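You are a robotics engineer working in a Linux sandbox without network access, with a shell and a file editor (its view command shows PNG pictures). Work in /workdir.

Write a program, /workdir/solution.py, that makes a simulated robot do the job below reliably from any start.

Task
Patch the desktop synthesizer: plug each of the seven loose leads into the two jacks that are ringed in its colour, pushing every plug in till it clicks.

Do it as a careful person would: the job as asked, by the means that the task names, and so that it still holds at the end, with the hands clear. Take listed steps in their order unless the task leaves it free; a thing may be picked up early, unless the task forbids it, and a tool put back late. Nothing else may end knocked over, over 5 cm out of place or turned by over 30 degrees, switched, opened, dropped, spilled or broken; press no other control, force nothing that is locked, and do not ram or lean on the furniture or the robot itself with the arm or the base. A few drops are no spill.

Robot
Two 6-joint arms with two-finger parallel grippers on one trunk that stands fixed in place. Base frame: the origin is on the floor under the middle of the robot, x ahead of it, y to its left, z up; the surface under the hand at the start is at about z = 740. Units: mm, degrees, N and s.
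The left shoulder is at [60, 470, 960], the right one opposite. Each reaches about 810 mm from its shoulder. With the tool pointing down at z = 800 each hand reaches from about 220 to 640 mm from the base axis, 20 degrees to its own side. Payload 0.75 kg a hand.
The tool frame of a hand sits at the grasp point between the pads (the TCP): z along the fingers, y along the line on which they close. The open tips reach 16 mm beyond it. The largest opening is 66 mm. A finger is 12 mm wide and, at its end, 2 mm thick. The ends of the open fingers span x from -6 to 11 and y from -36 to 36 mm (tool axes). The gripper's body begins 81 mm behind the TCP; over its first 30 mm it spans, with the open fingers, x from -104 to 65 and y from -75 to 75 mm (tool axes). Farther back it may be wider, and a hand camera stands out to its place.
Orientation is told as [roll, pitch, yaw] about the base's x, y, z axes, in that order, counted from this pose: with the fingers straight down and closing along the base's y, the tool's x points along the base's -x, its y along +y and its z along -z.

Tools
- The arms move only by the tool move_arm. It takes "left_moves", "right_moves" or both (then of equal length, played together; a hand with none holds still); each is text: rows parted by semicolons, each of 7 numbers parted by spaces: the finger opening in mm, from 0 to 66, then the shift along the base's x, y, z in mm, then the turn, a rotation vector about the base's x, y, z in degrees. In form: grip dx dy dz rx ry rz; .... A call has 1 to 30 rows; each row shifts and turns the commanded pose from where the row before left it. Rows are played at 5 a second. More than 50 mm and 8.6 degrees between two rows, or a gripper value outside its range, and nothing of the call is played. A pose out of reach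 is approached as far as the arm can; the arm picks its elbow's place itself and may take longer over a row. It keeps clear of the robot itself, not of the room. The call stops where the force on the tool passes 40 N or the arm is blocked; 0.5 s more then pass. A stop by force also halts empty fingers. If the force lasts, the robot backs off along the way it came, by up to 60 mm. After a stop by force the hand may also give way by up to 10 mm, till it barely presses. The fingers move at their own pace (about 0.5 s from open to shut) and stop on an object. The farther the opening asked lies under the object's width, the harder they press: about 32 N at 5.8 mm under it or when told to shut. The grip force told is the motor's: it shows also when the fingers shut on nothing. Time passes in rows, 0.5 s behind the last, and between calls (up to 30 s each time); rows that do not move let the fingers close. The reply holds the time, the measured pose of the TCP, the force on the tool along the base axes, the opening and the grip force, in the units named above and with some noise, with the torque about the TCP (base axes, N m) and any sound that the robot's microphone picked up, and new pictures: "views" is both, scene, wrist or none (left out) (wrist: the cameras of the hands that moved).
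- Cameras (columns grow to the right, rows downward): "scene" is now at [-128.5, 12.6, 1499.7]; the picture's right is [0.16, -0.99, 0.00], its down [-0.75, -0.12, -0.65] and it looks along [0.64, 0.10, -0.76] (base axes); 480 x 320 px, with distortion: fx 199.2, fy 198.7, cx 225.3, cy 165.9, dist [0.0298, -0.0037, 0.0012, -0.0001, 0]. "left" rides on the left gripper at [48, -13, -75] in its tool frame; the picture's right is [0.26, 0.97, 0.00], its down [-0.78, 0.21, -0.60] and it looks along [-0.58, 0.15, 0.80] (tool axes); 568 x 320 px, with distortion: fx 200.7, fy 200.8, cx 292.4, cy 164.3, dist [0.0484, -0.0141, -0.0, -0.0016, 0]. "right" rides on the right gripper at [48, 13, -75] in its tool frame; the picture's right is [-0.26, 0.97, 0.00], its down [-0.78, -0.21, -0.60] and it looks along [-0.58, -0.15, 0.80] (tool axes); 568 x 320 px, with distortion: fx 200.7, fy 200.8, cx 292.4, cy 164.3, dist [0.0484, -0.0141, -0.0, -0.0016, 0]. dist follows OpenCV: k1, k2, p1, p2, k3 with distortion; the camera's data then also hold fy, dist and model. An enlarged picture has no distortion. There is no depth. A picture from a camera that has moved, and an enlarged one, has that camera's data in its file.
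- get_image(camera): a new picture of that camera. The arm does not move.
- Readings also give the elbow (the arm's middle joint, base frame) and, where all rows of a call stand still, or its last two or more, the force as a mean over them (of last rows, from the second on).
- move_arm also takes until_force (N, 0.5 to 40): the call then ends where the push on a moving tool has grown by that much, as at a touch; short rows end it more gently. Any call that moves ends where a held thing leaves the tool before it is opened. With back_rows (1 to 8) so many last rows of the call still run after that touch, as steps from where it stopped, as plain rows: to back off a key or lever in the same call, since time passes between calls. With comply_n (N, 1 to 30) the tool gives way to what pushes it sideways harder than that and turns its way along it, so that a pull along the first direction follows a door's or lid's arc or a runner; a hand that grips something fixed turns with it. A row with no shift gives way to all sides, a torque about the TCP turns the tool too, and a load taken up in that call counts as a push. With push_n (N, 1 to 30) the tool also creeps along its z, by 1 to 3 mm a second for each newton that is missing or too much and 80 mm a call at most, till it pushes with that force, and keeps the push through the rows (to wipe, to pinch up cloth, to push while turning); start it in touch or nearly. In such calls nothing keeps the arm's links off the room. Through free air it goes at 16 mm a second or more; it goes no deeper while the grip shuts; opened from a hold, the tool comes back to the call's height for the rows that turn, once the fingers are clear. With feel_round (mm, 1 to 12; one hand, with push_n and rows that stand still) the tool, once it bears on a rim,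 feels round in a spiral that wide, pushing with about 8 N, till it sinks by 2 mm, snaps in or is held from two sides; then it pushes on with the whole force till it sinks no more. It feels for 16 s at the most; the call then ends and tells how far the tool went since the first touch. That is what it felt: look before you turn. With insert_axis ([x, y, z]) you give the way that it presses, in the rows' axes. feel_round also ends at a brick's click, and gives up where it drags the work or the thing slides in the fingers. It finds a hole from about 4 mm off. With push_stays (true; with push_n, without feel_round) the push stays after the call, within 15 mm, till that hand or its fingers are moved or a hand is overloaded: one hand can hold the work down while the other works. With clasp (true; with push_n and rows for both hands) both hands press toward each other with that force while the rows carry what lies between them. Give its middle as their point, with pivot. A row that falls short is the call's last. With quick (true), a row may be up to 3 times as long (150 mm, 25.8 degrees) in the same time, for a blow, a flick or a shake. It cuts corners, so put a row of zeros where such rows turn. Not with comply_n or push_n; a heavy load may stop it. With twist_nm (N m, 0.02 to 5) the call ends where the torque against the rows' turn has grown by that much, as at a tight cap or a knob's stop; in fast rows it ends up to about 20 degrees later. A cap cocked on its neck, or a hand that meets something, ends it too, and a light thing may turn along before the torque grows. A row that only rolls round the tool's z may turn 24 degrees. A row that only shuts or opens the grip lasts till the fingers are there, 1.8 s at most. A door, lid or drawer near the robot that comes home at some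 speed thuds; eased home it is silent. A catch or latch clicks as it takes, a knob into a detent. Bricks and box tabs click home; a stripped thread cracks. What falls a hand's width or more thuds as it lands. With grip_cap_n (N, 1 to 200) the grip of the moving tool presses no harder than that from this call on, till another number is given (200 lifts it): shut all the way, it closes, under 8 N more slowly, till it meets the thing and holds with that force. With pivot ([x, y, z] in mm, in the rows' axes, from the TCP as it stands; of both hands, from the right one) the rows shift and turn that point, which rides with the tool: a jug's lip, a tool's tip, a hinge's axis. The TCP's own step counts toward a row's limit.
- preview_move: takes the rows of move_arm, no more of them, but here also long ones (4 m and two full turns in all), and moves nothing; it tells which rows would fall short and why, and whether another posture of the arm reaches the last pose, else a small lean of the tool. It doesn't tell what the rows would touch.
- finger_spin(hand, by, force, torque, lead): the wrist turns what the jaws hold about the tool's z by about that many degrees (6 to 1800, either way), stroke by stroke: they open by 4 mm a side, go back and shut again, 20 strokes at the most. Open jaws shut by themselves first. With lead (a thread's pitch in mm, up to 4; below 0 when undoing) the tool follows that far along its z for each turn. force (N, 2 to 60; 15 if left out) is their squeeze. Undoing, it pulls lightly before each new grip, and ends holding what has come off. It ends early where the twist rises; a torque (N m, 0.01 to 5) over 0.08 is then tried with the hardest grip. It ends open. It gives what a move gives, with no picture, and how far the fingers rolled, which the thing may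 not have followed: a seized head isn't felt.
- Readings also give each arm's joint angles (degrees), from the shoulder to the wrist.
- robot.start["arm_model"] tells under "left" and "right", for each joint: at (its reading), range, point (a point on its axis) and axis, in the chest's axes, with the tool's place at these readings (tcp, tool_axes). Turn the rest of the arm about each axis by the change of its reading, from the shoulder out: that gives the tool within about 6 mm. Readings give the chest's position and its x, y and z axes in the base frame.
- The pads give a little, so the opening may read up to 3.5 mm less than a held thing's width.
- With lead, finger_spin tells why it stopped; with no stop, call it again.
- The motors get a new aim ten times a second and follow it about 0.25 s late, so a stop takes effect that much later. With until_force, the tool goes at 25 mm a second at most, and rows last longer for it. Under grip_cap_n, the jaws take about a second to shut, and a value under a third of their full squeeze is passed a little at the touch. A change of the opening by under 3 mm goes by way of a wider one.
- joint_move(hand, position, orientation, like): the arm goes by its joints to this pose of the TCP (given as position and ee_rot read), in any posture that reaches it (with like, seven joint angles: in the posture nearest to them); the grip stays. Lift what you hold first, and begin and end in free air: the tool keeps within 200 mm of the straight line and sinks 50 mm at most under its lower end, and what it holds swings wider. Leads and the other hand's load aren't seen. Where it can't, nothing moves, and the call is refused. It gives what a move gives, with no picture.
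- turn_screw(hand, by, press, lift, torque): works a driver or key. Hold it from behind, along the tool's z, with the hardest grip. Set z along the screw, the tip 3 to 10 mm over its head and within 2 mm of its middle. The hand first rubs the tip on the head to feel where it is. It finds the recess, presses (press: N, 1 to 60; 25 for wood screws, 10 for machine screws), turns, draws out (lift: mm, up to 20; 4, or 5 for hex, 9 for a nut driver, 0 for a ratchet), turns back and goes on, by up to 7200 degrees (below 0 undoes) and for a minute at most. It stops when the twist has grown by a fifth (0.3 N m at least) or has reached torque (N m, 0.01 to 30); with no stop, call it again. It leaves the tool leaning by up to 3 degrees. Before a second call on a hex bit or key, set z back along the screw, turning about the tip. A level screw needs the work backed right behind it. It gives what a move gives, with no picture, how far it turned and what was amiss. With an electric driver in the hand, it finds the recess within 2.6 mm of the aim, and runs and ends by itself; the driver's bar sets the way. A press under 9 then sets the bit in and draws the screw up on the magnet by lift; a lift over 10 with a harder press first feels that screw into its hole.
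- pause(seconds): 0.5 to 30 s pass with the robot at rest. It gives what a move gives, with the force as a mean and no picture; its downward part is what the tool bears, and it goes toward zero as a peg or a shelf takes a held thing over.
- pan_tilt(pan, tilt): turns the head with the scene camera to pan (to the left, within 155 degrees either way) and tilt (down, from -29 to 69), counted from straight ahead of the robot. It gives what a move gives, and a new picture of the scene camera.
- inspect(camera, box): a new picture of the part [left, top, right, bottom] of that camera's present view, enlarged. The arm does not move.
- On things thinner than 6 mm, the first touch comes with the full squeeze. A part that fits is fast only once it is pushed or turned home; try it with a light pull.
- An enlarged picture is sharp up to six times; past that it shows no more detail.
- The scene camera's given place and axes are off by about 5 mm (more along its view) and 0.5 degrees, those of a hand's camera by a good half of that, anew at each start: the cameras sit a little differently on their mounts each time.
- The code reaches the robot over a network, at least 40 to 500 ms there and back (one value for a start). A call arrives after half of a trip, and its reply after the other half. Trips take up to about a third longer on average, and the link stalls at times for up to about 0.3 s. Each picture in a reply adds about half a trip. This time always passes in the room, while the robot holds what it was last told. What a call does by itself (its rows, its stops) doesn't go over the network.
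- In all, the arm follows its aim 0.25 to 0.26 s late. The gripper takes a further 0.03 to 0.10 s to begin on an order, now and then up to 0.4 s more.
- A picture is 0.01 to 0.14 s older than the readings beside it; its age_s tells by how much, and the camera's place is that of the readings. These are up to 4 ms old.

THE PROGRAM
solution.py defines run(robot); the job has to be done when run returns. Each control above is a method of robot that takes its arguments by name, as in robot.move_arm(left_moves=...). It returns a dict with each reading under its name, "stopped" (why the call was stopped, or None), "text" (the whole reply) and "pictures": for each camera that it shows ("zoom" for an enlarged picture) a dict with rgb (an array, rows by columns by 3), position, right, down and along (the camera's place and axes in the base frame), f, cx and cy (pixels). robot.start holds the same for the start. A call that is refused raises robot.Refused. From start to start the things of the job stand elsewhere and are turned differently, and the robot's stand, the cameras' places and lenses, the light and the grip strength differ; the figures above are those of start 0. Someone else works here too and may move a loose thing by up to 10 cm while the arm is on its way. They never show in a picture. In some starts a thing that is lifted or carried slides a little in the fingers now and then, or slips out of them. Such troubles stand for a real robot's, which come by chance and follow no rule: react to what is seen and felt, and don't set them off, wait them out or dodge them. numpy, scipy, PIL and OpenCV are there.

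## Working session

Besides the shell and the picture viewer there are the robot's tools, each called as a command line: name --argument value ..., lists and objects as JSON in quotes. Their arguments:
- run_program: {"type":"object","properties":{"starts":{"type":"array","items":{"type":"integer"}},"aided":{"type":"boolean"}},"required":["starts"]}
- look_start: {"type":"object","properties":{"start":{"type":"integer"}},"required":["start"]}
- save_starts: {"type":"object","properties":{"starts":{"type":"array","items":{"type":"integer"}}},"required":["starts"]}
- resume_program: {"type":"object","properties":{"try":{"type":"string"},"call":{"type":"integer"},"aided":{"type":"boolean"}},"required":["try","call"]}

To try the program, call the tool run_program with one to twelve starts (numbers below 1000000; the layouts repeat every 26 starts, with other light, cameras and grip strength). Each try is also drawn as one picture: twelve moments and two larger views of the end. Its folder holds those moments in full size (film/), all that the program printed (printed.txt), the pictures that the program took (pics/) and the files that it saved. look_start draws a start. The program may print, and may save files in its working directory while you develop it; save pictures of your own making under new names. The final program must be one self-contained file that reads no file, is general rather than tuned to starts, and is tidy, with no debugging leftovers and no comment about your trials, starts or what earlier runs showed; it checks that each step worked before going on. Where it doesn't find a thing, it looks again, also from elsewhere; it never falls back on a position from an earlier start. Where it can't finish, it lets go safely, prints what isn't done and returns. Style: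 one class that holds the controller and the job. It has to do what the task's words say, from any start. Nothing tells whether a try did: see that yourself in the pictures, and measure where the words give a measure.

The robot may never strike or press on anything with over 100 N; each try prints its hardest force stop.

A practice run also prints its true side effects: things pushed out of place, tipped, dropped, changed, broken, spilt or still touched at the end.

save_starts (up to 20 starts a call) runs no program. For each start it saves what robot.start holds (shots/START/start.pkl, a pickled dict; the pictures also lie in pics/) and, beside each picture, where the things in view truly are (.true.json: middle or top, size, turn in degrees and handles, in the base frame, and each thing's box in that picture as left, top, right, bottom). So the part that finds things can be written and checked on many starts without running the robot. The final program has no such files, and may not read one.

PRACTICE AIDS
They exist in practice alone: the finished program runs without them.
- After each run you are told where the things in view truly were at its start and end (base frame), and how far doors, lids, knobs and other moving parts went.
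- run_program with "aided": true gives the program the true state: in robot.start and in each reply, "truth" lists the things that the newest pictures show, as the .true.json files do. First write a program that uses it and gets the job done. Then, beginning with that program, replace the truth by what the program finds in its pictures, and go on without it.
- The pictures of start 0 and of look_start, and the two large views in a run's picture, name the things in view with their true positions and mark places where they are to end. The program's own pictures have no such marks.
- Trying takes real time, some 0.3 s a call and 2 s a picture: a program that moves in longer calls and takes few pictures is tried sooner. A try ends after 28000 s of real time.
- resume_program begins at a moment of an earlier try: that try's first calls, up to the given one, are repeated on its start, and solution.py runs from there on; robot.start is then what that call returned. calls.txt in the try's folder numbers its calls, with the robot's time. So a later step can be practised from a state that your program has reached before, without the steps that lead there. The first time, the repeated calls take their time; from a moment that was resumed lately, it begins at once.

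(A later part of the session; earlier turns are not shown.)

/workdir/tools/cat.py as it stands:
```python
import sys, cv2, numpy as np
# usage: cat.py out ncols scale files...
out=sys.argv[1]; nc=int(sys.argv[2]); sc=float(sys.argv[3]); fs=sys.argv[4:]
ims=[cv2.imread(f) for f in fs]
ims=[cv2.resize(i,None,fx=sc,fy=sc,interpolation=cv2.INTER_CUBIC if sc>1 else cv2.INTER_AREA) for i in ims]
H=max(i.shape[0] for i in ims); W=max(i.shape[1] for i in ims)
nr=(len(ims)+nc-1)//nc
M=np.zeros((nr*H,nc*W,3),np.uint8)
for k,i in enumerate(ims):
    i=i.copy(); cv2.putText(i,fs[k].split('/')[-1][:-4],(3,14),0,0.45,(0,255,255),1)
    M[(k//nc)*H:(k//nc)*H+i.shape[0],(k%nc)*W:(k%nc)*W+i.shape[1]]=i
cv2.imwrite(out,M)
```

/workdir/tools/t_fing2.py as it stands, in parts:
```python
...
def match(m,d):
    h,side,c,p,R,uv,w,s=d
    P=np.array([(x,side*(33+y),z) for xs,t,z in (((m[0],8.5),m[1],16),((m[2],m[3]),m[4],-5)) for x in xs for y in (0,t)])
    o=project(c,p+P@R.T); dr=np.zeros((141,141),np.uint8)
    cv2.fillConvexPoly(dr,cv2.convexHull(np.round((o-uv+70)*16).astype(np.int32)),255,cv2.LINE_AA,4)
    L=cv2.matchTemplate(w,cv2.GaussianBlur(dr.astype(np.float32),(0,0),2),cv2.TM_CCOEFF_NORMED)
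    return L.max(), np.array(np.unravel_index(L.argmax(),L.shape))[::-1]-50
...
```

```bash
cd /workdir && ls runs | tail -20; cat tools/brief.sh; ls tools exp; tools/brief.sh runs/032_start104 200 | head -150
```

```text
030_start62
030_start64
030_start65
030_start67
030_start68
030_start69
030_start71
030_start72
031_start31
031_start45
031_start61
031_start73
031_start74
031_start75
031_start76
031_start77
032_start104
032_start109
032_start117
032_start123
#!/bin/bash
grep -v " miss \|seen\|panel \|exact\|offset\|push\| tip \| spot \|azim\|peek\|track\|EMPTY \[\]\|heard snap" $1/out.txt | sed 's/array(//g; s/Plug(middle=//g; s/\([0-9]\.[0-9]\)[0-9]\{5,\}/\1/g; s/  */ /g; s/, 745.2\])//g; s/ seated=.*//; s/\.\([], ]\)/\1/g; s/ move_arm//; s/stopped in row//; s/the force on the tool passed its limit//; s/ real=[0-9]*//; s/(the readings.*//' | cut -c1-${2:-150} | grep -v " gap\| held" 
exp:
e29.py
e30.py

tools:
brief.sh
cat.py
ed.py
exp.sh
lib.py
mont.py
mosaic.py
surveys.py
t2.py
t3.py
t_az.py
t_bare.py
t_col.py
t_creep.py
t_det.py
t_dim.py
t_edge.py
t_f3.py
t_fing.py
t_fing2.py
t_fit.py
t_gauge.py
t_gauge2.py
t_ground.py
t_hang.py
t_hang2.py
t_held.py
t_holes.py
t_land.py
t_lay.py
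t_map.py
t_off.py
t_order.py
t_pairs.py
t_panel.py
t_plan.py
t_sag.py
t_seen.py
t_stiff.py
t_tall.py
t_tips.py
t_yel.py
zs.py
 19 == blue t=4.8
 26 PLAN 1.89 right (347,-58)@70 [ 15 180 0 0] jack 14 via (318,79)@97 [ 15 180 0 0] HANG | pick 0.3 reach 0.0 travel 0.0 lay 0.0 turn 0.0 bare 0.1 move 0.7 pass 1.8 seat 0.3
 38 MATE [ -24 -105 0] 0.5
 42 LAID [ 352.5 -196.8 747.3] -83.33
 69 STOP  3 (right hand):  at 46 N (the reading
blue lead:  3 (right hand):  at 46 N 
 74 == blue t=89.6
 91 PLAN 6.14 right (280,-78)@-80 [ 25 180 -12 0] jack 14 via (318,79)@97 [ 25 180 0 0] HANG | pick 4.2 reach 0.0 travel 0.8 lay 0.0 turn 0.0 bare 0.1 move 0.7 pass 1.8 seat 0.3
 104 MATE [ -6 -26 0] 0.66
 108 LAID [ 352.6 -194.7 747.5] -83.35
 132 == blue t=159.2
 138 PLAN 5.22 right None [ 40 180 0 0] jack None via (321,55)@97 [ 40 180 0 0] HANG | None
 146 pull 12 [0.8 0.3 2.3] [-3.7, -2.5, -10.3]
 147 heard pop
 147 pull 17 [10.4 9.7 29.9] [-0.6, 0.1, -3.4]
 152 MATE [-23 -14 0] 0.66
 156 LAID [ 353 -218.5 745 ] -83.36
 161 == blue t=203.4
 168 PLAN 0.63 right (318,59)@110 [ 40 180 0 -12] jack 14 | pick 0.4 trail 0.0 seat [0.3 0.4]
 194 == blue t=243.3
 200 PLAN 2.54 right (367,-192)@-165 [ 0 180 0 0] jack 3 via (364,-167)@-83 [ 0 180 0 0] | pick 0.1 reach 0.0 travel 0.2 lay 0.0 turn 0.0 bare 0.1 move 0.6 pass 2.6 seat 1.1
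 234 == orange t=292.3
 241 PLAN 3.01 left (369,371)@-30 [ 40 180 0 -12] jack 12 via (361,-143)@-83 [ 40 180 0 0] HANG | pick 1.1 reach 0.0 travel 0.5 lay 0.0 turn 0.0 bare 0.1 move 0.9 pass 1.8 seat 0.3
 253 MATE [-45 -22 0] 0.64
 257 LAID [324.7 126.9 743.6] 97.05
 277 MISS slide -2.1 at [-2.9 -0.8 -0 ] next [1.8 0.4 0 ]
 291 == orange t=368.4
 297 PLAN 5.91 right (355,136)@110 [ 35 180 -12 -24] jack 15 | pick 5.6 trail 0.0 seat [0.3 0.3]
 324 == purple t=410.7
 331 PLAN 3.25 left (514,244)@21 [ 40 180 0 -12] jack 6 via (361,-143)@-83 [ 40 180 0 0] HANG | pick 0.2 reach 0.0 travel 1.1 lay 0.0 turn 0.0 bare 0.1 move 1.0 pass 2.5 seat 1.1
 344 MATE [33 3 0] 0.66
 348 LAID [331.9 125.8 746.9] 97.05
 372 == purple t=480.2
 378 PLAN 0.82 right (311,42)@120 [ 40 180 0 -12] jack 16 | pick 0.6 trail 0.0 seat [0.2 0.3]
 404 == yellow t=520.1
 411 PLAN 2.41 left (333,265)@-25 [ 0 180 12 0] jack 10 via (357,260)@82 [ 0 180 0 0] HANG | pick 0.3 reach 0.0 travel 0.2 lay 0.0 turn 0.1 bare 0.0 move 1.2 pass 1.8 seat 0.2
 423 MATE [-26 41 0] 0.65
 427 LAID [322.8 -10.5 743.9] -97.96
 451 == yellow t=589.4
 457 PLAN 4.23 right (339,-40)@-114 [ 0 180 0 0] jack 13 via (352,-68)@-53 [ 0 180 0 0] | pick 0.7 reach 0.0 travel 0.1 lay 0.0 turn 0.1 bare 0.3 move 1.5 pass 2.5 seat 1.0
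 491 == white t=639.3
 498 PLAN 3.07 right (397,-356)@-166 [-15 180 12 0] jack 17 via (334,-45)@97 [-15 180 0 0] HANG | pick 1.6 reach 0.0 travel 0.3 lay 0.0 turn 0.0 bare 0.1 move 0.6 pass 1.7 seat 0.2
 511 MATE [-47 -4 0] 0.64
 515 LAID [ 368.5 -319.5 745.5] -82.96
 539 == white t=711.9
 545 PLAN 8.0 right None [ 40 180 0 0] jack None via (365,-293)@-83 [ 40 180 0 0] HANG | None
 553 pull 12 [ 0.1 -0.3 1 ] [0.1, -2.3, -14.5]
 554 heard pop
 554 pull 17 [11.3 10 29.4] [0.1, -0.5, -3.4]
 558 MATE [-15 46 0] 0.64
 562 LAID [331.2 -20.4 746.3] 97.04
 568 == white t=753.5
 575 PLAN 0.25 right (357,-293)@-90 [ 40 180 0 0] jack 17 | pick 0.0 trail 0.0 seat [0.2 0.3]
 602 == white t=796.4
 608 PLAN 2.05 right (348,-39)@120 [ 0 180 0 0] jack 8 via (328,-98)@128 [ 0 180 0 0] | pick 0.2 reach 0.0 travel 0.0 lay 0.0 turn 0.0 bare 0.0 move 0.4 pass 2.5 seat 1.0
 624 TEXT time: 823.0 | left_position: [358.7, 469.5, 1034.8] | left_ee_rot: [0.2, -9.0, 0.2] | left_ft_force: [-0.3, -0.2, -0.5] | left_wrist_torque: [-0.02, 0.0, 0.01] | left_finger_gap: 17.3 | left
 626 TEXT time: 826.3 | left_position: [358.7, 469.5, 1034.8] | left_ee_rot: [0.2, -9.0, 0.2] | left_ft_force: [0.8, 0.6, 0.4] | left_wrist_torque: [0.0, 0.01, -0.02] | left_finger_gap: 17.3 | left_gr
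 627 == white t=828.2
 633 PLAN 2.2 right (325,-104)@140 [ 0 180 0 0] jack 8 via (320,-149)@158 [ 0 180 0 0] | pick 0.1 reach 0.0 travel 0.0 lay 0.0 turn 0.3 bare 0.1 move 0.2 pass 2.8 seat 1.0
 667 == red t=877.4
 674 PLAN 6.76 right (480,-442)@-160 [-15 0 0 0] jack None via (392,-341)@-82 [-15 0 0 0] HANG | pick 0.6 reach 0.0 travel 0.2 lay 0.0 turn 0.0 bare 0.1 move 3.0 pass 2.6 seat 1.1
 686 MATE [45 78 0] 0.51
 690 LAID [350.1 -64.5 746.3] 97.8
 694 STOP  1 (right hand):  at 40 N (the reading
 697 == red t=921.7
 704 PLAN 3.24 left (328,-57)@74 [ 0 180 -12 0] jack 0 via (352,284)@83 [ 0 180 0 0] HANG | pick 0.7 reach 0.0 travel 0.0 lay 0.0 turn 0.1 bare 0.0 move 1.0 pass 2.6 seat 0.9
 716 MATE [ -2 -59 0] 0.64
 720 LAID [316.7 13.4 744.6] -97.2
 744 == red t=988.8
 750 PLAN 3.57 left (285,19)@-130 [ 40 180 0 24] jack 11 | pick 2.5 trail 0.0 seat [1.1 1.5]
 772 MISS slide -0.95 at [ 2.2 -0.2 0 ] next [-0.5 0.1 0 ]
 782 MISS slide -2.54 at [ 0.7 -1.6 0.1] next [-1 1.5 0 ]
 792 MISS slide -2.94 at [-1.2 0.7 0.1] next [1.5 0.5 0 ]
 802 MISS slide -3.0 at [ 3.3 0 -0.1] next [-0 0.5 0 ]
 817 STOP  3 (left hand):  at 42 N 
red lead:  3 (left hand):  at 42 N 
 822 == red t=1079.8
 866 PLAN 4.99 left None [ 40 180 0 0] jack None via (315,1)@-97 [ 40 180 0 0] HANG | None
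 874 pull 12 [ 1.5 -0.8 1.7] [-0.2, -0.2, -16.2]
 875 pull 17 [4.5 0.5 4.5] [-1.9, 1.3, -18.2]
 876 heard pop
 876 pull 22 [ 16.2 -12.7 41.5] [0.4, -0.3, -5.0]
 880 MATE [98 29 0] 0.55
 884 LAID [349.3 274.3 745 ] 82.8
 889 == red t=1149.5
 906 PLAN 6.58 left (278,2)@-90 [ 35 180 0 -12] jack 0 via (317,5)@-98 [ 35 180 0 0] HANG | pick 4.2 reach 0.0 travel 0.0 lay 0.0 turn 0.0 bare 0.1 move 0.9 pass 2.5 seat 0.9
 918 MATE [32 89 0] 0.53
 922 LAID [354.1 277.5 744.3] 81.84
 946 == red t=1217.8
 952 PLAN 3.12 left (321,226)@140 [ 0 180 0 0] jack 11 via (332,258)@157 [ 0 180 0 0] | pick 1.0 reach 0.0 travel 0.0 lay 0.0 turn 0.3 bare 0.1 move 0.3 pass 2.8 seat 1.1
 988 == green t=1269.4
 995 PLAN 4.25 right (469,-216)@-150 [-15 180 0 0] jack 5 via (302,3)@112 [-15 180 0 0] HANG | pick 1.0 reach 0.0 travel 0.6 lay 0.0 turn 0.0 bare 0.4 move 0.7 pass 3.0 seat 1.5
1008 MATE [-6 -7 0] 0.64
1012 LAID [ 405.2 -252.5 744 ] -68.14
1037 == green t=1339.0
1043 PLAN 1.45 right (391,-251)@-90 [ 40 180 0 12] jack 1 | pick 0.4 trail 0.0 seat [1.1 1.3]
1069 == pass t=1377.9
1075 == end t=1377.9
All seven leads are plugged in.
```

```bash
cd /workdir && awk '$1>=36 && $1<=75' runs/032_start104/out.txt | cut -c1-220; echo ......; awk '$1>=608 && $1<=628' runs/032_start104/out.txt | cut -c1-220; echo .....; awk '$1>=750 && $1<=822' runs/032_start104/out.txt | cut -c1-200
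```

```text
  36     miss [-3.6  1.4  3.1] [ 53.9  -8.5  94.8   8.2  30.2 157.1] [-0.9, 0.5, -5.2]
  37     miss [ 0.2 -2.   1. ] [ 32.4 -22.1 110.3  10.1  55.7 139.9] [0.7, 0.3, 2.9]
  38    MATE [ -24. -105.    0.] 0.5
  39     miss [-2.7  2.   0.2] [ 42.4   1.3  97.   10.3  55.9 139.7] [0.0, -1.0, 2.9]
  40   peek down
  41     miss [-0.2 -0.  -0.5] [ 61.4  53.3  59.   10.6  55.6 139.3] [-6.0, -13.0, 1.6]
  42   peek laid
  42    LAID [ 352.5 -196.8  747.3] -83.33
  43     miss [-0.6  1.3  0.1] [ 61.5  56.2  58.5  10.5  53.3 139.4] [-5.8, -10.0, 4.1]
  44     miss [0.5 2.2 5.4] [ 61.4  56.4  58.6  11.   52.7 139. ] [-4.8, -7.1, 7.4]
  46     miss [ 3.6 -2.4 -3.7] [55.7 50.1 81.1 57.9 29.3 92.6] [7.1, 8.4, -4.3]
  47    spot [319.7  76.9 736.1] 96.37 pitch -10.15 agree 0.8 mount [3.1 0.1 0.6]
  47    exact [-0.9 -1.4  4.6] pitch 4.18 count 61
  48     miss [1.7 2.9 6.9] [55.4 50.1 82.  61.7 29.  88.3] [1.2, 1.0, 8.1]
  49    gap 10.3
  50    held [-3.5 -0.  -7.1] pitch 3.88 count 54 needed 36 angle 46.12 
  51     miss [-0.3 -0.6 -7.5] [55.3 47.9 82.2 57.6 30.7 93. ] [4.0, 7.1, -5.8]
  52    held [-3.5 -0.  -7.1] pitch 3.66 count 56 needed 36 angle 46.34 
  53     miss [-0.1 -1.1 -7.6] [55.1 45.7 82.3 54.4 32.4 96.9] [4.7, 8.3, -6.2]
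  54     miss [-0.  -0.9 -3.5] [ 60.4  27.1 106.7 -81.6  27.5 105.9] [4.0, 9.0, -3.7]
  55    panel right [-9.2  8.8 -4. ] [1.  1.4 2.1] count 476
  55    tip [-56.7 -25.4  42.2] slant 2.78
  55    azimuth 15.0 oblique -25.58 glide [-0.8 -0.3  1. ]
  56     miss [-0.5 -1.9 -2.1] [ 58.2  31.2 101.  -81.2  24.6 105.2] [-5.8, -7.8, 1.8]
  57     miss [-0.3 -1.3 -1.7] [ 56.7  36.3  96.6 -83.7  23.6 107.1] [-4.3, -6.7, 3.6]
  58     miss [-0.  -0.9 -1.5] [ 56.4  37.5  95.4 -83.7  23.4 106.9] [-5.6, -7.7, 2.1]
  59    panel right [-0.6  0.8  0.3] [1.1 1.5 2. ] count 371
  59    tip [-7.5 -3.3  7.4] slant 0.32
  59    held [-9.  -5.1 10.7] pitch 30.46 count 41 needed 36 angle 18.3 
  60     miss [-0.2 -1.1 -0.5] [ 56.3  38.2  94.9 -84.3  23.3 107.5] [-4.7, -6.2, 4.9]
  61     miss [-0.1  0.  -0.1] [ 56.2  39.   93.9 -83.9  23.2 106.9] [-6.7, -7.4, 2.5]
  62     miss [-0.5  0.3  0.7] [ 56.   39.7  93.1 -83.6  23.1 106.4] [-5.8, -6.2, 4.0]
  63    push 7 0 [-0.3  0.5 -4.6] [1.9, 2.4, 8.4]
  64    push 11 0 [-0.2  0.6 -5. ] [-2.0, -4.1, 16.0]
  65    push 15 0 [-1.4  0.5 -6.3] [-1.1, -3.2, 19.0]
  66    push 20 0 [-1.3  0.5 -6.8] [-3.1, -4.6, 26.6]
  67    push 20 5 [-3.   0.5 -6. ] [-5.8, -7.8, 25.4]
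  68    push 20 -5 [ -5.2  -1.7 -14.5] [-1.5, -0.3, 23.1]
  69    STOP stopped in row 3 (right hand): the force on the tool passed its limit at 46 N (the reading
  70     miss [ 0.1 -1.4 -2. ] [55.4 46.6 83.7 57.4 30.  93.1] [-5.9, -9.3, 3.0]
  71     miss [ 1.8  3.6 10.5] [55.3 49.  82.5 62.  29.2 88.1] [-5.4, -11.7, 14.6]
  73     miss [ 1.2 -2.3 -2.6] [53.7 20.2 95.7 65.4 28.5 85.6] [5.5, 9.1, -0.5]
  74 == blue t=89.6 real=392 seated=[]
......
 608   track [ 0.  0. -0.] [-0. -0. -0.] 443
 608   EMPTY []
 608   seen white [(1.0, array([348., -39., 745.]), 120)]
 608  PLAN 2.05 right (348,-39)@120 [  0. 180.   0.   0.] jack 8 via (328,-98)@128 [  0. 180.   0.   0.]  | pick 0.2 reach 0.0 travel 0.0 lay 0.0 turn 0.0 bare 0.0 move 0.4 pass 2.5 seat 1.0
 610     miss [-0.4 -0.1 -0.7] [ 58.9  46.9  65.1   0.   68.  118.9] [-6.9, -9.5, 1.7]
 612    spot [340.3 -27.3 752.1] 113.6 pitch -7.17 agree 0.76 mount [ 5.8 -0.1 -4.9]
 613     miss [0.9 0.5 0.2] [ 57.7  47.2  69.7  -0.1  63.1 117.8] [0.4, 3.2, 2.5]
 615    spot [339.6 -26.5 756.2] 112.74 pitch -14.57 agree 0.78 mount [ 5.9 -0.1 -4.9]
 615    exact [-6.1  0.7 -7.7] pitch 19.2 count 69
 615    offset [-7.4  8.7  1.9]
 616     miss [ 0.2  1.1 -0.4] [ 56.5  48.2  74.    0.   57.9 116.4] [-2.6, -1.7, 4.7]
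 617    gap 10.4
 618     miss [ 1.5 -0.3 -1.8] [ 53.9  35.9  92.6   0.1  51.6 106. ] [-6.0, -6.8, 2.3]
 619     miss [ 0.6 -0.2  1.8] [ 54.   38.6  92.7   0.   48.8 106.3] [1.3, 1.1, 8.3]
 620     miss [ 1.4 -0.2  5.7] [ 54.   38.9  92.7  -0.2  48.2 106.2] [-0.4, -2.4, 13.6]
 622     miss [-0.4 -0.7 -1.2] [37.  43.  97.  52.1 54.6 52.2] [-6.9, -4.1, 4.4]
 623    spot [320.3 -94.1 735.1] 126.62 pitch -14.89 agree 0.54 mount [ 5.9 -0.1 -4.9]
 623    exact [ -0.1   1.5 -11.8] pitch 9.4 count 61
 624     miss [ 6.8  1.1 19.4] [36.5 44.1 97.5 55.2 54.2 48.5] [-2.8, -12.9, 30.9]
 624 TEXT time: 823.0 | left_position: [358.7, 469.5, 1034.8] | left_ee_rot: [0.2, -9.0, 0.2] | left_ft_force: [-0.3, -0.2, -0.5] | left_wrist_torque: [-0.02, 0.0, 0.01] | left_finger_gap: 17.3 | left_grip_force: 0.0 | l
 626     miss [-10.6  -2.7 -23.4] [ 34.8   8.3 112.1  55.2  51.2  47.4] [1.0, 1.1, -3.9]
 626 TEXT time: 826.3 | left_position: [358.7, 469.5, 1034.8] | left_ee_rot: [0.2, -9.0, 0.2] | left_ft_force: [0.8, 0.6, 0.4] | left_wrist_torque: [0.0, 0.01, -0.02] | left_finger_gap: 17.3 | left_grip_force: 0.0 | left
 627 == white t=828.2 real=3221 seated=[3, 6, 10, 12, 13, 14, 15, 16, 17]
.....
 750   track [-0. -0. -0.] [-0. -0.  0.] 396
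 750   EMPTY []
 750   seen red [(1.0, array([285.,  19., 745.]), -130)]
 750  PLAN 3.57 left (285,19)@-130 [ 40. 180.   0.  24.] jack 11 | pick 2.5 trail 0.0 seat [1.1 1.5]
 752     miss [ 0.2 -1.4  0.5] [-47.6  30.2 107.  -63.4  37.7 -71.3] [-3.3, 4.9, 2.6]
 754    spot [284.1  14.6 754.3] -118.42 pitch 23.62 agree 0.92 mount [-5.7  0.3  3.4]
 755     miss [-0.9 -0.5 -0.1] [-49.5  35.5 104.8 -67.7  35.5 -67.5] [-3.3, 5.1, 3.4]
 757    spot [285.8  16.3 756.7] -118.43 pitch 27.34 agree 0.92 mount [-5.7  0.3  3.4]
 757    exact [-0.   0.1 -1. ] pitch 20.84 count 82
 757    offset [ 1.6 -2.3 10.6]
 758     miss [-0.4  0.1 -0.6] [-49.9  39.  104.2 -71.7  34.4 -63.3] [-3.2, 4.9, 3.4]
 759    gap 10.3
 760    held [ 0.8 -0.   2. ] pitch 16.28 count 59 needed 36 angle 33.49 
 761     miss [ 0.4  0.2 -0.9] [-61.7  32.   86.5  37.8  51.5 -82.9] [-0.1, -0.1, 2.3]
 762    panel left [ -2.5   9.  -10.3] [1.  2.  1.3] count 248
 762    tip [-65.3  -0.9  49.7] slant 1.55
 762    azimuth -5.0 oblique 48.81 glide [-0.9 -0.   1. ]
 763     miss [0.9 1.1 0.2] [-57.8  36.2  81.2  36.   52.8 -81.4] [-4.5, 7.6, 1.4]
 764     miss [1.6 0.1 0.2] [-55.8  40.4  78.2  36.2  51.  -80.6] [-5.7, 8.8, 2.5]
 765     miss [ 0.5 -0.   0.8] [-55.5  41.1  77.7  36.3  50.5 -80.4] [-5.6, 8.4, 1.7]
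 766    panel left [-1.   1.1 -0.4] [0.7 2.4 1.3] count 147
 766    tip [-7.5 -0.5 10.2] slant 0.66
 766    held [ 2.   0.3 -4. ] pitch -10.85 count 36 needed 40 angle 44.42 
 767     miss [ 0.3 -0.2 -1.1] [-55.1  41.5  78.1  36.3  49.2 -80.4] [-0.8, -0.3, 3.6]
 768     miss [ 0.2  0.4 -0. ] [-55.   42.   77.7  36.9  49.3 -80.8] [-5.0, 8.2, 2.3]
 769     miss [-0.3 -1.3  2.2] [-54.8  42.7  76.7  36.4  49.6 -79.9] [-8.4, 8.0, 4.4]
 770    push 7 0 [ 2.  -0.9 -0.2] [2.8, -2.6, 11.0]
 771    push 11 0 [ 3.2 -0.1 -1. ] [5.6, -6.4, 14.2]
 772    panel left [0.5 0.1 0.1] [0.6 2.4 1.3] count 160
 772    tip [ 2.8 -0.4 -0.7] slant 0.64
 772    MISS slide -0.95 at [ 2.2 -0.2  0. ] next [-0.5  0.1  0. ]
 773     miss [ 0.2  1.2 -4.9] [-54.   42.1  76.5  35.1  49.8 -79.3] [0.7, -2.3, -4.3]
 774     miss [-0.   1.1 -5.6] [-55.7  40.7  78.9  36.3  50.2 -80.9] [7.5, -8.6, -3.2]
 775     miss [ 0.9 -0.1 -1. ] [-55.3  41.2  78.   36.5  50.  -80.6] [-6.0, 6.8, 2.1]
 776    panel left [-0.5  0.2 -0. ] [0.7 2.4 1.3] count 160
 776    tip [-7.   0.3  8.2] slant 0.55
 776    held [ 0.7  0.7 -1.2] pitch -1.0 count 33 needed 36 angle 34.55 
 777     miss [-1.   0.7 -0.6] [-55.2  41.5  78.3  36.7  49.6 -80.8] [0.9, -1.8, 1.9]
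 778     miss [ 1.1 -0.2  1.3] [-54.8  42.   77.5  36.5  49.2 -80.4] [-7.2, 7.4, 3.3]
 779     miss [-0.3 -1.3  1.2] [-54.6  42.6  77.1  36.5  48.8 -80.4] [-6.4, 7.3, 3.2]
 780    push 7 0 [ 1.1 -1.7 -1.2] [4.3, -3.6, 10.4]
 781    push 11 0 [ 2.6 -1.1 -2.4] [7.5, -7.1, 13.3]
 782    panel left [ 0.2  0.2 -0.2] [0.7 2.3 1.3] count 157
 782    tip [ 2.2 -1.5 -1.8] slant 1.33
 782    MISS slide -2.54 at [ 0.7 -1.6  0.1] next [-1.   1.5  0. ]
 783     miss [ 0.4  1.5 -4.3] [-54.   41.9  77.1  35.4  48.9 -80.1] [1.2, -3.9, -4.5]
 784     miss [-0.6  0.9 -4. ] [-55.6  40.6  79.   36.3  49.9 -80.6] [7.0, -9.2, -4.3]
 785     miss [ 0.6  0.5 -0.6] [-55.1  41.3  78.2  36.7  49.7 -80.5] [-6.7, 7.4, 1.6]
 786    panel left [-0.5 -0.1 -0.3] [0.7 2.4 1.3] count 161
 786    tip [-7.2  1.4  8.6] slant 0.78
 786    held [ 1.5  0.2 -3. ] pitch -11.1 count 33 needed 36 angle 44.7 
 787     miss [-0.9 -0.3 -1.5] [-55.   41.7  78.5  36.7  48.9 -81. ] [-0.2, 0.6, 2.8]
 788     miss [ 0.6 -0.9  2. ] [-54.7  42.   77.8  36.8  48.9 -80.5] [-6.4, 8.6, 1.8]
 789     miss [-1.1 -0.2  1.7] [-54.5  42.5  77.7  36.8  48.6 -80.5] [-6.7, 5.3, 4.0]
 790    push 7 0 [ 0.   0.9 -1. ] [0.7, 0.6, 9.5]
 791    push 11 0 [ 1.3  1.2 -2.1] [6.6, -5.6, 13.0]
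 792    panel left [0.4 0.2 0.3] [0.7 2.3 1.3] count 160
 792    tip [ 0.9  1.  -2.1] slant 1.11
 792    MISS slide -2.94 at [-1.2  0.7  0.1] next [1.5 0.5 0. ]
 793     miss [ 0.5  1.4 -4.9] [-53.7  42.2  76.7  34.8  49.6 -79.5] [0.9, 0.0, -6.3]
 794     miss [-1.6  0.  -4.9] [-55.5  41.3  78.4  36.2  50.1 -80.5] [6.8, -8.6, -3.9]
 795     miss [ 0.  -0.7 -1.4] [-55.   41.8  77.8  36.8  49.4 -80.6] [-6.0, 7.1, 1.5]
 796    panel left [-0.3  0.  -0.4] [0.7 2.3 1.3] count 155
 796    tip [-7.9  0.1  7.9] slant 0.59
 796    held [-4.6  3.2  9.9] pitch -3.0 count 29 needed 36 angle 36.74 
 797     miss [-0.3  1.   0.8] [-54.5  42.1  77.7  36.8  48.9 -80.4] [-5.6, 7.2, 2.1]
 798     miss [ 0.7  0.3 -0.1] [-54.   43.   76.7  36.   48.9 -79.3] [-5.7, 8.4, 1.9]
 799     miss [-0.2 -0.8  2.4] [-54.1  43.5  76.1  36.6  49.  -80. ] [-6.3, 6.8, 3.7]
 800    push 7 0 [ 3.6 -0.6 -0.3] [0.1, 2.3, 10.9]
 801    push 11 0 [ 5.1 -0.1 -2.8] [6.2, -4.2, 12.5]
 802    panel left [-0.1 -0.1  0.6] [0.7 2.3 1.3] count 142
 802    tip [ 5.3 -0.2 -2.3] slant 0.98
 802    MISS slide -3.0 at [ 3.3  0.  -0.1] next [-0.   0.5  0. ]
 803     miss [ 0.8  0.3 -3.9] [-53.4  43.2  75.2  35.   49.8 -79.5] [3.2, -4.4, -4.0]
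 804     miss [-0.9  0.5 -5. ] [-55.2  41.4  78.5  36.4  49.5 -80.5] [6.9, -8.0, -4.1]
 805     miss [ 0.5 -0.4 -1.5] [-54.7  42.1  77.8  36.8  48.9 -80.5] [-5.4, 7.0, 2.1]
 806    panel left [-0.2  0.1 -0.4] [0.7 2.3 1.4] count 159
 806    tip [-7.7  0.1  8.2] slant 0.57
 806    held [4.7 2.5 0.7] pitch -0.79 count 35 needed 36 angle 34.36 
 807     miss [ 1.4 -0.2 -0.4] [-54.2  42.8  76.9  36.1  49.  -79.9] [-6.0, 7.7, 1.7]
 808     miss [ 0.7 -0.9  2.8] [-54.2  42.9  76.9  36.9  48.6 -80.3] [-2.2, 3.6, 3.4]
 809     miss [-2.   0.7  0.8] [-54.1  43.5  76.8  36.9  48.6 -80.1] [-7.8, 8.5, 5.0]
 810    push 7 0 [ 0.4  2.2 -2.4] [5.3, -5.3, 10.4]
 811    push 11 0 [ 1.7  3.1 -6.2] [8.5, -7.2, 11.6]
 812    push 15 0 [  0.5   8.  -12.2] [5.7, -1.2, 17.3]
 813    push 20 0 [  1.    9.  -15.1] [4.0, -1.6, 25.6]
 814    push 20 5 [ -1.7   9.5 -15.3] [-5.4, 9.1, 28.6]
 815    push 20 -5 [  3.2  10.7 -18. ] [6.1, -4.5, 30.3]
 816    push 26 0 [  0.8  10.1 -17.3] [-2.0, 7.0, 34.9]
 817    STOP stopped in row 3 (left hand): the force on the tool passed its limit at 42 N (the readings
 818     miss [-1.2 -0.1 -2.8] [-50.5  36.2 104.5 -68.2  35.1 -67.6] [-3.2, 4.6, 3.5]
 819     miss [-0.8 -4.7  4.5] [-50.2  37.8 104.6 -72.8  34.6 -62.6] [-0.4, -2.2, 9.7]
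 821     miss [2.  0.1 0.4] [-47.8   6.5 115.2 -73.5  34.5 -61.7] [2.5, -2.1, -3.7]
 822 == red t=1079.8 real=4209 seated=[0, 3, 6, 8, 10, 12, 13, 14, 15, 16, 17]
```

```bash
cd /workdir && ls runs/032_start104/v00[4-6]* && python3 tools/cat.py tmp/a.png 2 1.0 runs/032_start104/v0047.jpg runs/032_start104/v0055.jpg runs/032_start104/v0059.jpg runs/032_start104/p0042.jpg; python3 tools/zs.py runs/032_start104 2 47 50 52 59; cat tools/zs.py
```

```text
runs/032_start104/v0047.jpg
runs/032_start104/v0055.jpg
runs/032_start104/v0059.jpg
exec(open('/workdir/tools/lib.py').read())
run=sys.argv[1]; Z=zooms(run); ims=[]
for c in sys.argv[3:]:
    im=cv2.imread(Z[int(c)]); im=cv2.resize(im,(int(im.shape[1]*320/im.shape[0]),320)); cv2.putText(im,c,(4,16),0,0.6,(0,255,255),2); ims.append(im)
cv2.imwrite('/workdir/tmp/a.png',tile(ims,int(sys.argv[2])))Traceback (most recent call last):
  File "/workdir/tools/zs.py", line 2, in <module>
    run=sys.argv[1]; Z=zooms(run); ims=[]
                       ~~~~~^^^^^
  File "<string>", line 22, in zooms
FileNotFoundError: [Errno 2] No such file or directory: '/workdir/runs/runs/032_start104/calls.txt'
```

View /workdir/tmp/a.png

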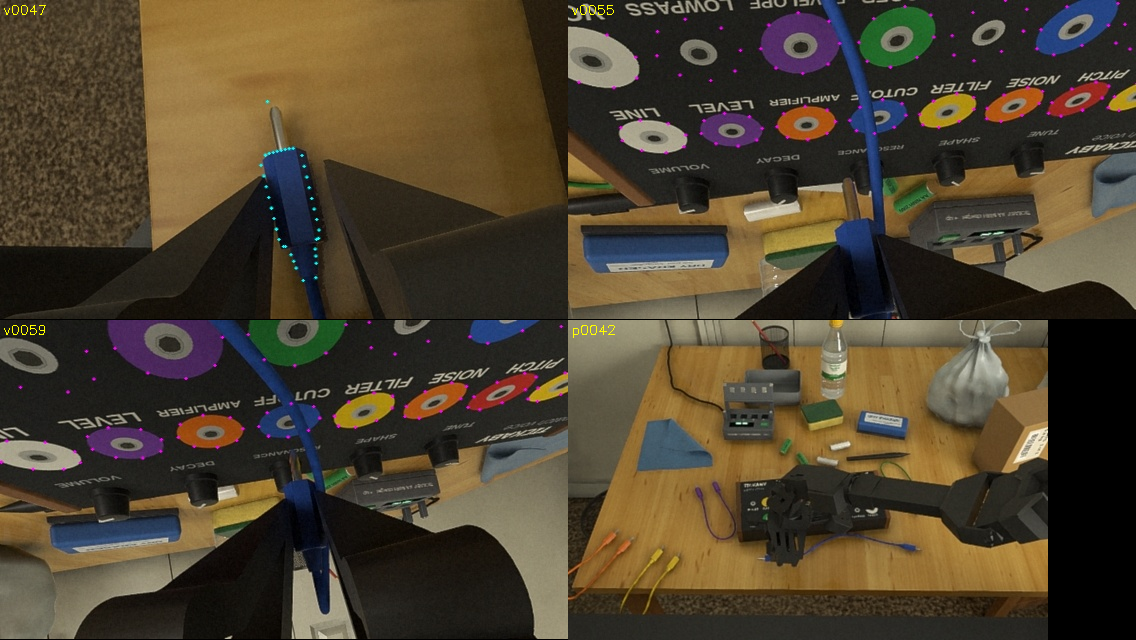

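```bash
cd /workdir && cat > tools/t_seize.py <<'EOF'
import re,glob,numpy as np
np.set_printoptions(precision=1,suppress=True,linewidth=200)
rows=[]
def vec(s): return np.array([float(x) for x in re.findall(r'-?\d+\.?\d*(?:e-?\d+)?',s)])
for f in sorted(glob.glob('runs/02[6-9]_*/out.txt')+glob.glob('runs/03*/out.txt')):
    L=open(f).read().split('\n')
    for i,l in enumerate(L):
        if re.match(r'\s*\d+\s+gap ',l):
            miss=[x for x in L[i-3:i] if ' miss ' in x]
            ex=[x for x in L[i-6:i] if ' exact ' in x]
            if not miss or not ex: continue
            held=[x for x in L[i+1:i+3] if ' held ' in x]
            m=vec(miss[-1].split('miss')[1]); e=vec(ex[-1].split('exact')[1])
            h=vec(held[0].split('held')[1]) if held else np.full(7,np.nan)
            # outcome
            out=''
            for x in L[i+1:]:
                if '==' in x: break
                if 'MISS' in x: out+='m'
                if 'JAM' in x: out+='j'
                if 'snap' in x: out+='S'
                if 'STOP' in x: out+='!'
                if re.match(r'\s*\d+\s+gap ',x): break
            rows.append((f.split('/')[1],int(l[:4]),m[2],m[-1],e[2],e[3],e[4],*h[:7],float(l.split('gap')[1]),out))
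A=np.array([r[2:-1] for r in rows])
print(len(A))
H=A[~np.isnan(A[:,5])]
print('miss z pct',np.percentile(A[:,0],[1,5,25,50,75,95,99]))
print('held z pct (count>36)',np.percentile(H[H[:,9]>36,7],[0,1,5,25,50,75,95,99,100]))
print('corr',np.corrcoef(H[H[:,9]>36,0],H[H[:,9]>36,7])[0,1])
for r in rows:
    if abs(r[9])>4 or r[2]>7 or r[11]<=36 or len(r[-1])>2: print(r[0],r[1],'missz %.1f fz %.1f | exact z %.1f pitch %.0f n %.0f | held %.1f %.1f %.1f pitch %.0f n %.0f need %.0f ang %.0f gap %.1f'%r[2:-1],r[-1])
EOF
python3 tools/t_seize.py
```

```text
308
miss z pct [-1.6 -0.8  0.7  1.7  3.1  5.6  8.2]
held z pct (count>36) [-12.6  -7.1  -4.6  -1.1  -0.1   1.2   3.2   5.2   5.8]
corr -0.4967525892573734
026_start0 40 missz 3.6 fz 8.6 | exact z 3.4 pitch 9 n 62 | held -3.2 -0.1 -3.2 pitch 9 n 56 need 25 ang 41 gap 10.5 mmS
026_start0 180 missz 1.9 fz 7.4 | exact z -5.5 pitch 2 n 81 | held -2.6 0.0 -0.3 pitch -6 n 60 need 25 ang 56 gap 10.3 mmmmmS
026_start0 636 missz 1.0 fz -2.2 | exact z 10.3 pitch 12 n 51 | held -6.2 0.0 0.9 pitch 11 n 59 need 25 ang 39 gap 10.5 mmmmmm
026_start14 51 missz 7.0 fz 19.5 | exact z 4.1 pitch 1 n 86 | held 3.0 0.8 -4.5 pitch 3 n 52 need 25 ang 47 gap 9.1 S
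026_start14 90 missz 4.6 fz 8.3 | exact z 3.9 pitch 3 n 72 | held 1.8 -0.7 -5.7 pitch 3 n 50 need 25 ang 47 gap 9.1 S
026_start14 139 missz -0.2 fz 2.4 | exact z -2.3 pitch 11 n 75 | held 2.1 -0.1 4.9 pitch 16 n 57 need 25 ang 74 gap 9.1 
026_start14 218 missz 3.8 fz 6.3 | exact z 0.0 pitch 7 n 70 | held 0.3 -0.5 -4.7 pitch 1 n 58 need 25 ang 74 gap 10.1 
026_start14 435 missz 3.4 fz 16.4 | exact z -1.2 pitch 2 n 85 | held 4.7 -0.9 -5.1 pitch -0 n 45 need 25 ang 90 gap 10.3 
026_start14 456 missz 8.4 fz 28.1 | exact z -3.9 pitch 2 n 55 | held -2.4 -0.3 -0.9 pitch 14 n 47 need 25 ang 76 gap 10.4 
026_start5 73 missz -1.6 fz 4.1 | exact z 8.5 pitch 0 n 54 | held 0.8 -0.8 5.0 pitch 2 n 73 need 25 ang 48 gap 10.5 S
026_start5 328 missz -1.0 fz 7.1 | exact z -8.2 pitch -2 n 66 | held -6.2 0.3 -6.7 pitch -5 n 43 need 25 ang 95 gap 10.5 
026_start5 531 missz 1.3 fz 19.6 | exact z -4.3 pitch -8 n 74 | held -3.3 -0.7 5.8 pitch 17 n 42 need 25 ang 73 gap 10.5 
026_start9 79 missz 7.7 fz 14.3 | exact z 1.4 pitch 3 n 70 | held -0.1 -0.7 -4.2 pitch 1 n 61 need 25 ang 54 gap 9.3 S
026_start9 122 missz 3.5 fz 6.0 | exact z 1.4 pitch 26 n 44 | held 2.3 -1.9 -11.9 pitch -7 n 32 need 25 ang 57 gap 9.2 
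026_start9 260 missz 7.2 fz 9.9 | exact z 2.6 pitch 4 n 74 | held 0.4 -0.8 -8.6 pitch -3 n 52 need 25 ang 68 gap 9.2 
026_start9 268 missz 2.1 fz 3.8 | exact z -2.1 pitch 15 n 50 | held -0.3 -0.2 -0.4 pitch -0 n 74 need 25 ang 50 gap 10.0 mmS
026_start9 349 missz 3.9 fz 14.2 | exact z 2.3 pitch 9 n 80 | held -0.6 0.8 5.2 pitch 16 n 54 need 25 ang 59 gap 9.3 
026_start9 624 missz 1.7 fz 14.2 | exact z -2.1 pitch -10 n 71 | held -7.9 -0.5 -2.3 pitch -3 n 35 need 25 ang 93 gap 10.5 
028_start29 275 missz 1.7 fz 17.0 | exact z 2.8 pitch 2 n 85 | held 3.1 0.2 1.4 pitch 1 n 70 need 36 ang 49 gap 10.5 mmS
028_start29 401 missz 0.5 fz 5.9 | exact z -1.1 pitch 31 n 52 | held -2.5 0.8 -12.6 pitch 5 n 43 need 36 ang 45 gap 10.1 S
028_start31 467 missz 2.1 fz 0.3 | exact z 7.2 pitch 1 n 84 | held 6.6 0.3 0.2 pitch 1 n 80 need 36 ang 49 gap 10.3 mmmmm!
028_start31 686 missz 0.2 fz 7.2 | exact z 9.5 pitch 2 n 61 | held -2.3 -1.2 4.3 pitch 3 n 59 need 36 ang 47 gap 10.3 jmmS
028_start37 644 missz 3.3 fz 2.7 | exact z 5.0 pitch 4 n 53 | held -4.6 0.5 -2.3 pitch 4 n 54 need 36 ang 46 gap 9.1 mmmmmS
028_start45 137 missz 8.9 fz 10.0 | exact z 3.2 pitch 10 n 69 | held nan nan nan pitch nan n nan need nan ang nan gap 9.3 
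028_start45 259 missz 10.5 fz 15.4 | exact z 8.1 pitch -6 n 35 | held -5.6 -0.5 -2.5 pitch 6 n 52 need 36 ang 44 gap 9.2 S
028_start45 595 missz -0.6 fz -6.4 | exact z 8.2 pitch 35 n 22 | held 3.4 0.8 -6.5 pitch 14 n 51 need 36 ang 36 gap 9.2 mS
032_start104 35 missz 8.2 fz 19.8 | exact z 8.0 pitch 3 n 70 | held nan nan nan pitch nan n nan need nan ang nan gap 9.4 
032_start104 49 missz 6.9 fz 8.1 | exact z 4.6 pitch 4 n 61 | held -3.5 -0.0 -7.1 pitch 4 n 54 need 36 ang 46 gap 10.3 !
032_start104 759 missz -0.6 fz 3.4 | exact z -1.0 pitch 21 n 82 | held 0.8 -0.0 2.0 pitch 16 n 59 need 36 ang 33 gap 10.3 mmmm!
032_start117 34 missz 8.2 fz 27.6 | exact z -1.9 pitch 3 n 83 | held 3.3 1.6 -6.3 pitch 4 n 67 need 36 ang 46 gap 10.4 mS
032_start117 110 missz 7.5 fz 22.1 | exact z 3.8 pitch 0 n 81 | held -0.9 1.6 -6.5 pitch 0 n 67 need 36 ang 50 gap 10.4 mmS
032_start117 214 missz 0.1 fz 4.8 | exact z 0.0 pitch -3 n 34 | held 7.5 -2.0 -8.0 pitch 21 n 36 need 36 ang 28 gap 9.2 jmmmm
032_start117 805 missz 0.9 fz 6.3 | exact z 4.1 pitch -0 n 60 | held 7.7 0.1 5.5 pitch -2 n 67 need 36 ang 52 gap 9.2 S
032_start123 51 missz 4.6 fz 29.9 | exact z 5.9 pitch 10 n 75 | held 2.4 -0.7 -5.3 pitch 6 n 52 need 36 ang 44 gap 9.2 S
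032_start123 696 missz 7.1 fz 19.7 | exact z 0.1 pitch 3 n 83 | held 1.9 -0.2 -1.5 pitch 1 n 60 need 36 ang 54 gap 9.2 S
```

```bash
cd /workdir && tools/brief.sh runs/032_start109 190 | grep -v "pull\|pop\|TEXT"; 
```

```text
 19 == blue t=4.8
 27 PLAN 2.34 right (259,-5)@100 [ 25 180 12 0] jack 14 via (296,107)@87 [ 25 180 0 0] HANG | pick 0.3 reach 0.0 travel 0.0 lay 0.0 turn 0.3 bare 0.1 move 0.9 pass 1.9 seat 0.2
 39 MATE [ -4 -18 0] 0.67
 43 LAID [ 283.6 -171.9 741.9] -92.52
 67 == blue t=75.7
 73 PLAN 8.49 right None [ 40 180 0 0] jack None via (296,107)@87 [ 40 180 0 0] HANG | None
 88 MATE [-31 -24 0] 0.66
 92 LAID [ 283.9 -168 744.8] -92.51
 97 == blue t=122.3
 105 PLAN 0.37 right (294,100)@90 [ 35 180 0 0] jack 14 | pick 0.1 trail 0.0 seat [0.2 0.3]
 131 == blue t=162.5
 137 PLAN 2.34 right (277,-199)@-112 [ 25 180 0 12] jack 3 via (286,-168)@-92 [ 25 180 0 0] | pick 0.4 reach 0.0 travel 0.0 lay 0.0 turn 0.0 bare 0.0 move 0.4 pass 2.5 seat 1.0
 172 == orange t=211.4
 179 PLAN 0.68 left (418,278)@10 [ 40 180 0 0] jack 12 | pick 0.1 trail 0.4 seat [0.2 0.3]
 206 == orange t=251.9
 250 PLAN 8.17 left None [ 40 180 0 0] jack None via (286,-168)@-92 [ 40 180 0 0] HANG | None
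 263 MATE [ 39 -42 0] 0.67
 267 LAID [296.5 106.4 746.4] 87.87
 271 == orange t=319.4
 288 PLAN 2.67 right (261,-11)@90 [ 15 180 12 12] jack 15 via (294,31)@88 [ 15 180 0 0] HANG | pick 0.6 reach 0.0 travel 0.0 lay 0.0 turn 0.4 bare 0.1 move 0.9 pass 2.1 seat 0.2
 300 MATE [ 2 -51 0] 0.64
 304 LAID [ 282.9 -245.2 744.4] -92.13
 328 == orange t=388.6
 334 PLAN 3.27 right (294,-233)@-160 [ 15 180 0 0] jack None via (286,-169)@-92 [ 15 180 0 0] | pick 0.1 reach 0.0 travel 0.1 lay 0.0 turn 0.0 bare 0.1 move 0.8 pass 1.7 seat 7.7
 350 == orange t=415.0
 356 PLAN 2.32 left (285,-166)@-111 [ 35 180 0 24] jack 12 | pick 2.0 trail 0.0 seat [0.2 0.3]
 384 == purple t=457.9
 391 PLAN 4.99 left (344,203)@10 [ 0 180 0 0] jack 6 via (298,156)@88 [ 0 180 0 0] HANG | pick 0.0 reach 0.2 travel 0.2 lay 0.0 turn 0.3 bare 0.0 move 2.8 pass 2.8 seat 1.1
 403 MATE [-17 -5 0] 0.68
 407 LAID [ 291.9 -126.3 742.6] -92.15
 431 == purple t=522.8
 437 PLAN 1.45 right (275,-142)@-90 [ 0 180 -12 0] jack 16 via (285,-194)@-92 [ 0 180 0 0] | pick 0.3 reach 0.0 travel 0.0 lay 0.2 turn 0.2 bare 0.0 move 0.3 pass 1.7 seat 0.1
 473 == yellow t=574.1
 480 PLAN 0.5 left (476,324)@40 [ 40 180 0 0] jack 10 | pick 0.0 trail 0.3 seat [0.2 0.3]
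 506 == yellow t=613.4
 512 PLAN 3.74 left (434,232)@70 [ 15 180 0 -12] jack 13 via (421,226)@43 [ 15 180 0 0] | pick 0.2 reach 0.0 travel 0.0 lay 0.0 turn 1.0 bare 0.0 move 0.4 pass 4.2 seat 1.7
 547 == white t=664.2
 555 PLAN 2.02 right (282,-356)@-170 [ 0 180 0 0] jack 17 via (282,-269)@133 [ 0 180 0 0] | pick 0.2 reach 0.0 travel 0.2 lay 0.0 turn 0.0 bare 0.0 move 1.0 pass 1.6 seat 0.1
 590 == white t=721.1
 596 PLAN 8.12 right None [ 40 180 0 0] jack None via (275,-68)@103 [ 40 180 0 0] HANG | None
 609 MATE [-11 39 0] 0.65
 613 LAID [ 335.8 -336.5 746 ] -77.21
 618 == white t=765.3
 626 PLAN 0.24 right (325,-368)@-100 [ 40 180 0 0] jack 17 | pick 0.1 trail 0.0 seat [0.1 0.3]
 652 == white t=807.5
 658 PLAN 1.25 right (250,-97)@138 [ 40 180 0 -12] jack 8 | pick 0.3 trail 0.0 seat [0.9 1.1]
 685 == red t=848.4
 693 PLAN 6.31 right (324,-503)@-160 [0 0 0 0] jack None via (289,-170)@-92 [0 0 0 0] HANG | pick 0.7 reach 0.0 travel 0.0 lay 0.0 turn 1.8 bare 0.0 move 2.7 pass 2.4 seat 2.8
 705 MATE [-12 35 0] 0.66
 709 LAID [299.2 104.4 750 ] 88.29
 715 == red t=895.0
 723 PLAN 2.8 left (258,79)@130 [ 15 180 0 0] jack 0 via (280,31)@-107 [ 15 180 0 0] HANG | pick 0.3 reach 0.0 travel 0.4 lay 0.0 turn 0.1 bare 0.0 move 0.8 pass 2.6 seat 0.9
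 736 MATE [-13 33 0] 0.64
 740 LAID [361.6 290.5 741 ] 73.28
 764 == red t=969.6
 770 PLAN 1.75 left (372,302)@100 [ 40 180 0 24] jack 11 | pick 0.9 trail 0.0 seat [0.9 1.3]
 796 == green t=1009.0
 803 PLAN 5.4 right (423,-273)@-153 [-15 0 12 0] jack None via (294,5)@88 [-15 0 0 0] HANG | pick 0.3 reach 0.0 travel 0.5 lay 0.2 turn 5.8 bare 0.1 move 0.8 pass 3.4 seat 1.6
 816 MATE [-34 -12 0] 0.66
 820 LAID [ 283.8 -265.6 745.4] -91.73
 825 == green t=1057.1
 832 PLAN 2.18 right (288,-288)@-89 [ 40 180 0 0] jack 5 | pick 0.2 trail 0.4 seat [1.6 1.8]
 858 == green t=1100.1
 864 PLAN 4.18 left (296,13)@80 [ 0 180 0 0] jack None via (295,30)@88 [ 0 180 0 0] | pick 0.1 reach 0.0 travel 0.0 lay 0.0 turn inf bare 0.1 move 0.5 pass 3.0 seat 1.4
 879 == green t=1126.3
 885 PLAN 4.12 left (290,24)@80 [-15 0 0 0] jack None via (295,30)@88 [-15 0 0 0] | pick 0.0 reach 0.0 travel 0.0 lay 0.0 turn inf bare 0.1 move 0.5 pass 3.0 seat 1.4
 900 == green t=1153.3
 906 PLAN 4.13 left (291,26)@84 [-15 0 0 0] jack None via (295,30)@88 [-15 0 0 0] | pick 0.1 reach 0.0 travel 0.0 lay 0.0 turn inf bare 0.1 move 0.5 pass 3.0 seat 1.4
 921 == green t=1180.7
 927 PLAN 4.25 left (290,26)@90 [ 15 180 0 0] jack None via (296,80)@88 [ 15 180 0 0] | pick 0.1 reach 0.0 travel 0.0 lay 0.0 turn inf bare 0.1 move 0.2 pass 3.3 seat 1.4
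 942 == green t=1207.4
 948 PLAN 3.05 left (300,76)@90 [ 35 180 0 -12] jack 1 | pick 1.5 trail 0.0 seat [1.4 1.6]
 974 == pass t=1247.4
 980 == end t=1247.4
All seven leads are plugged in.
```

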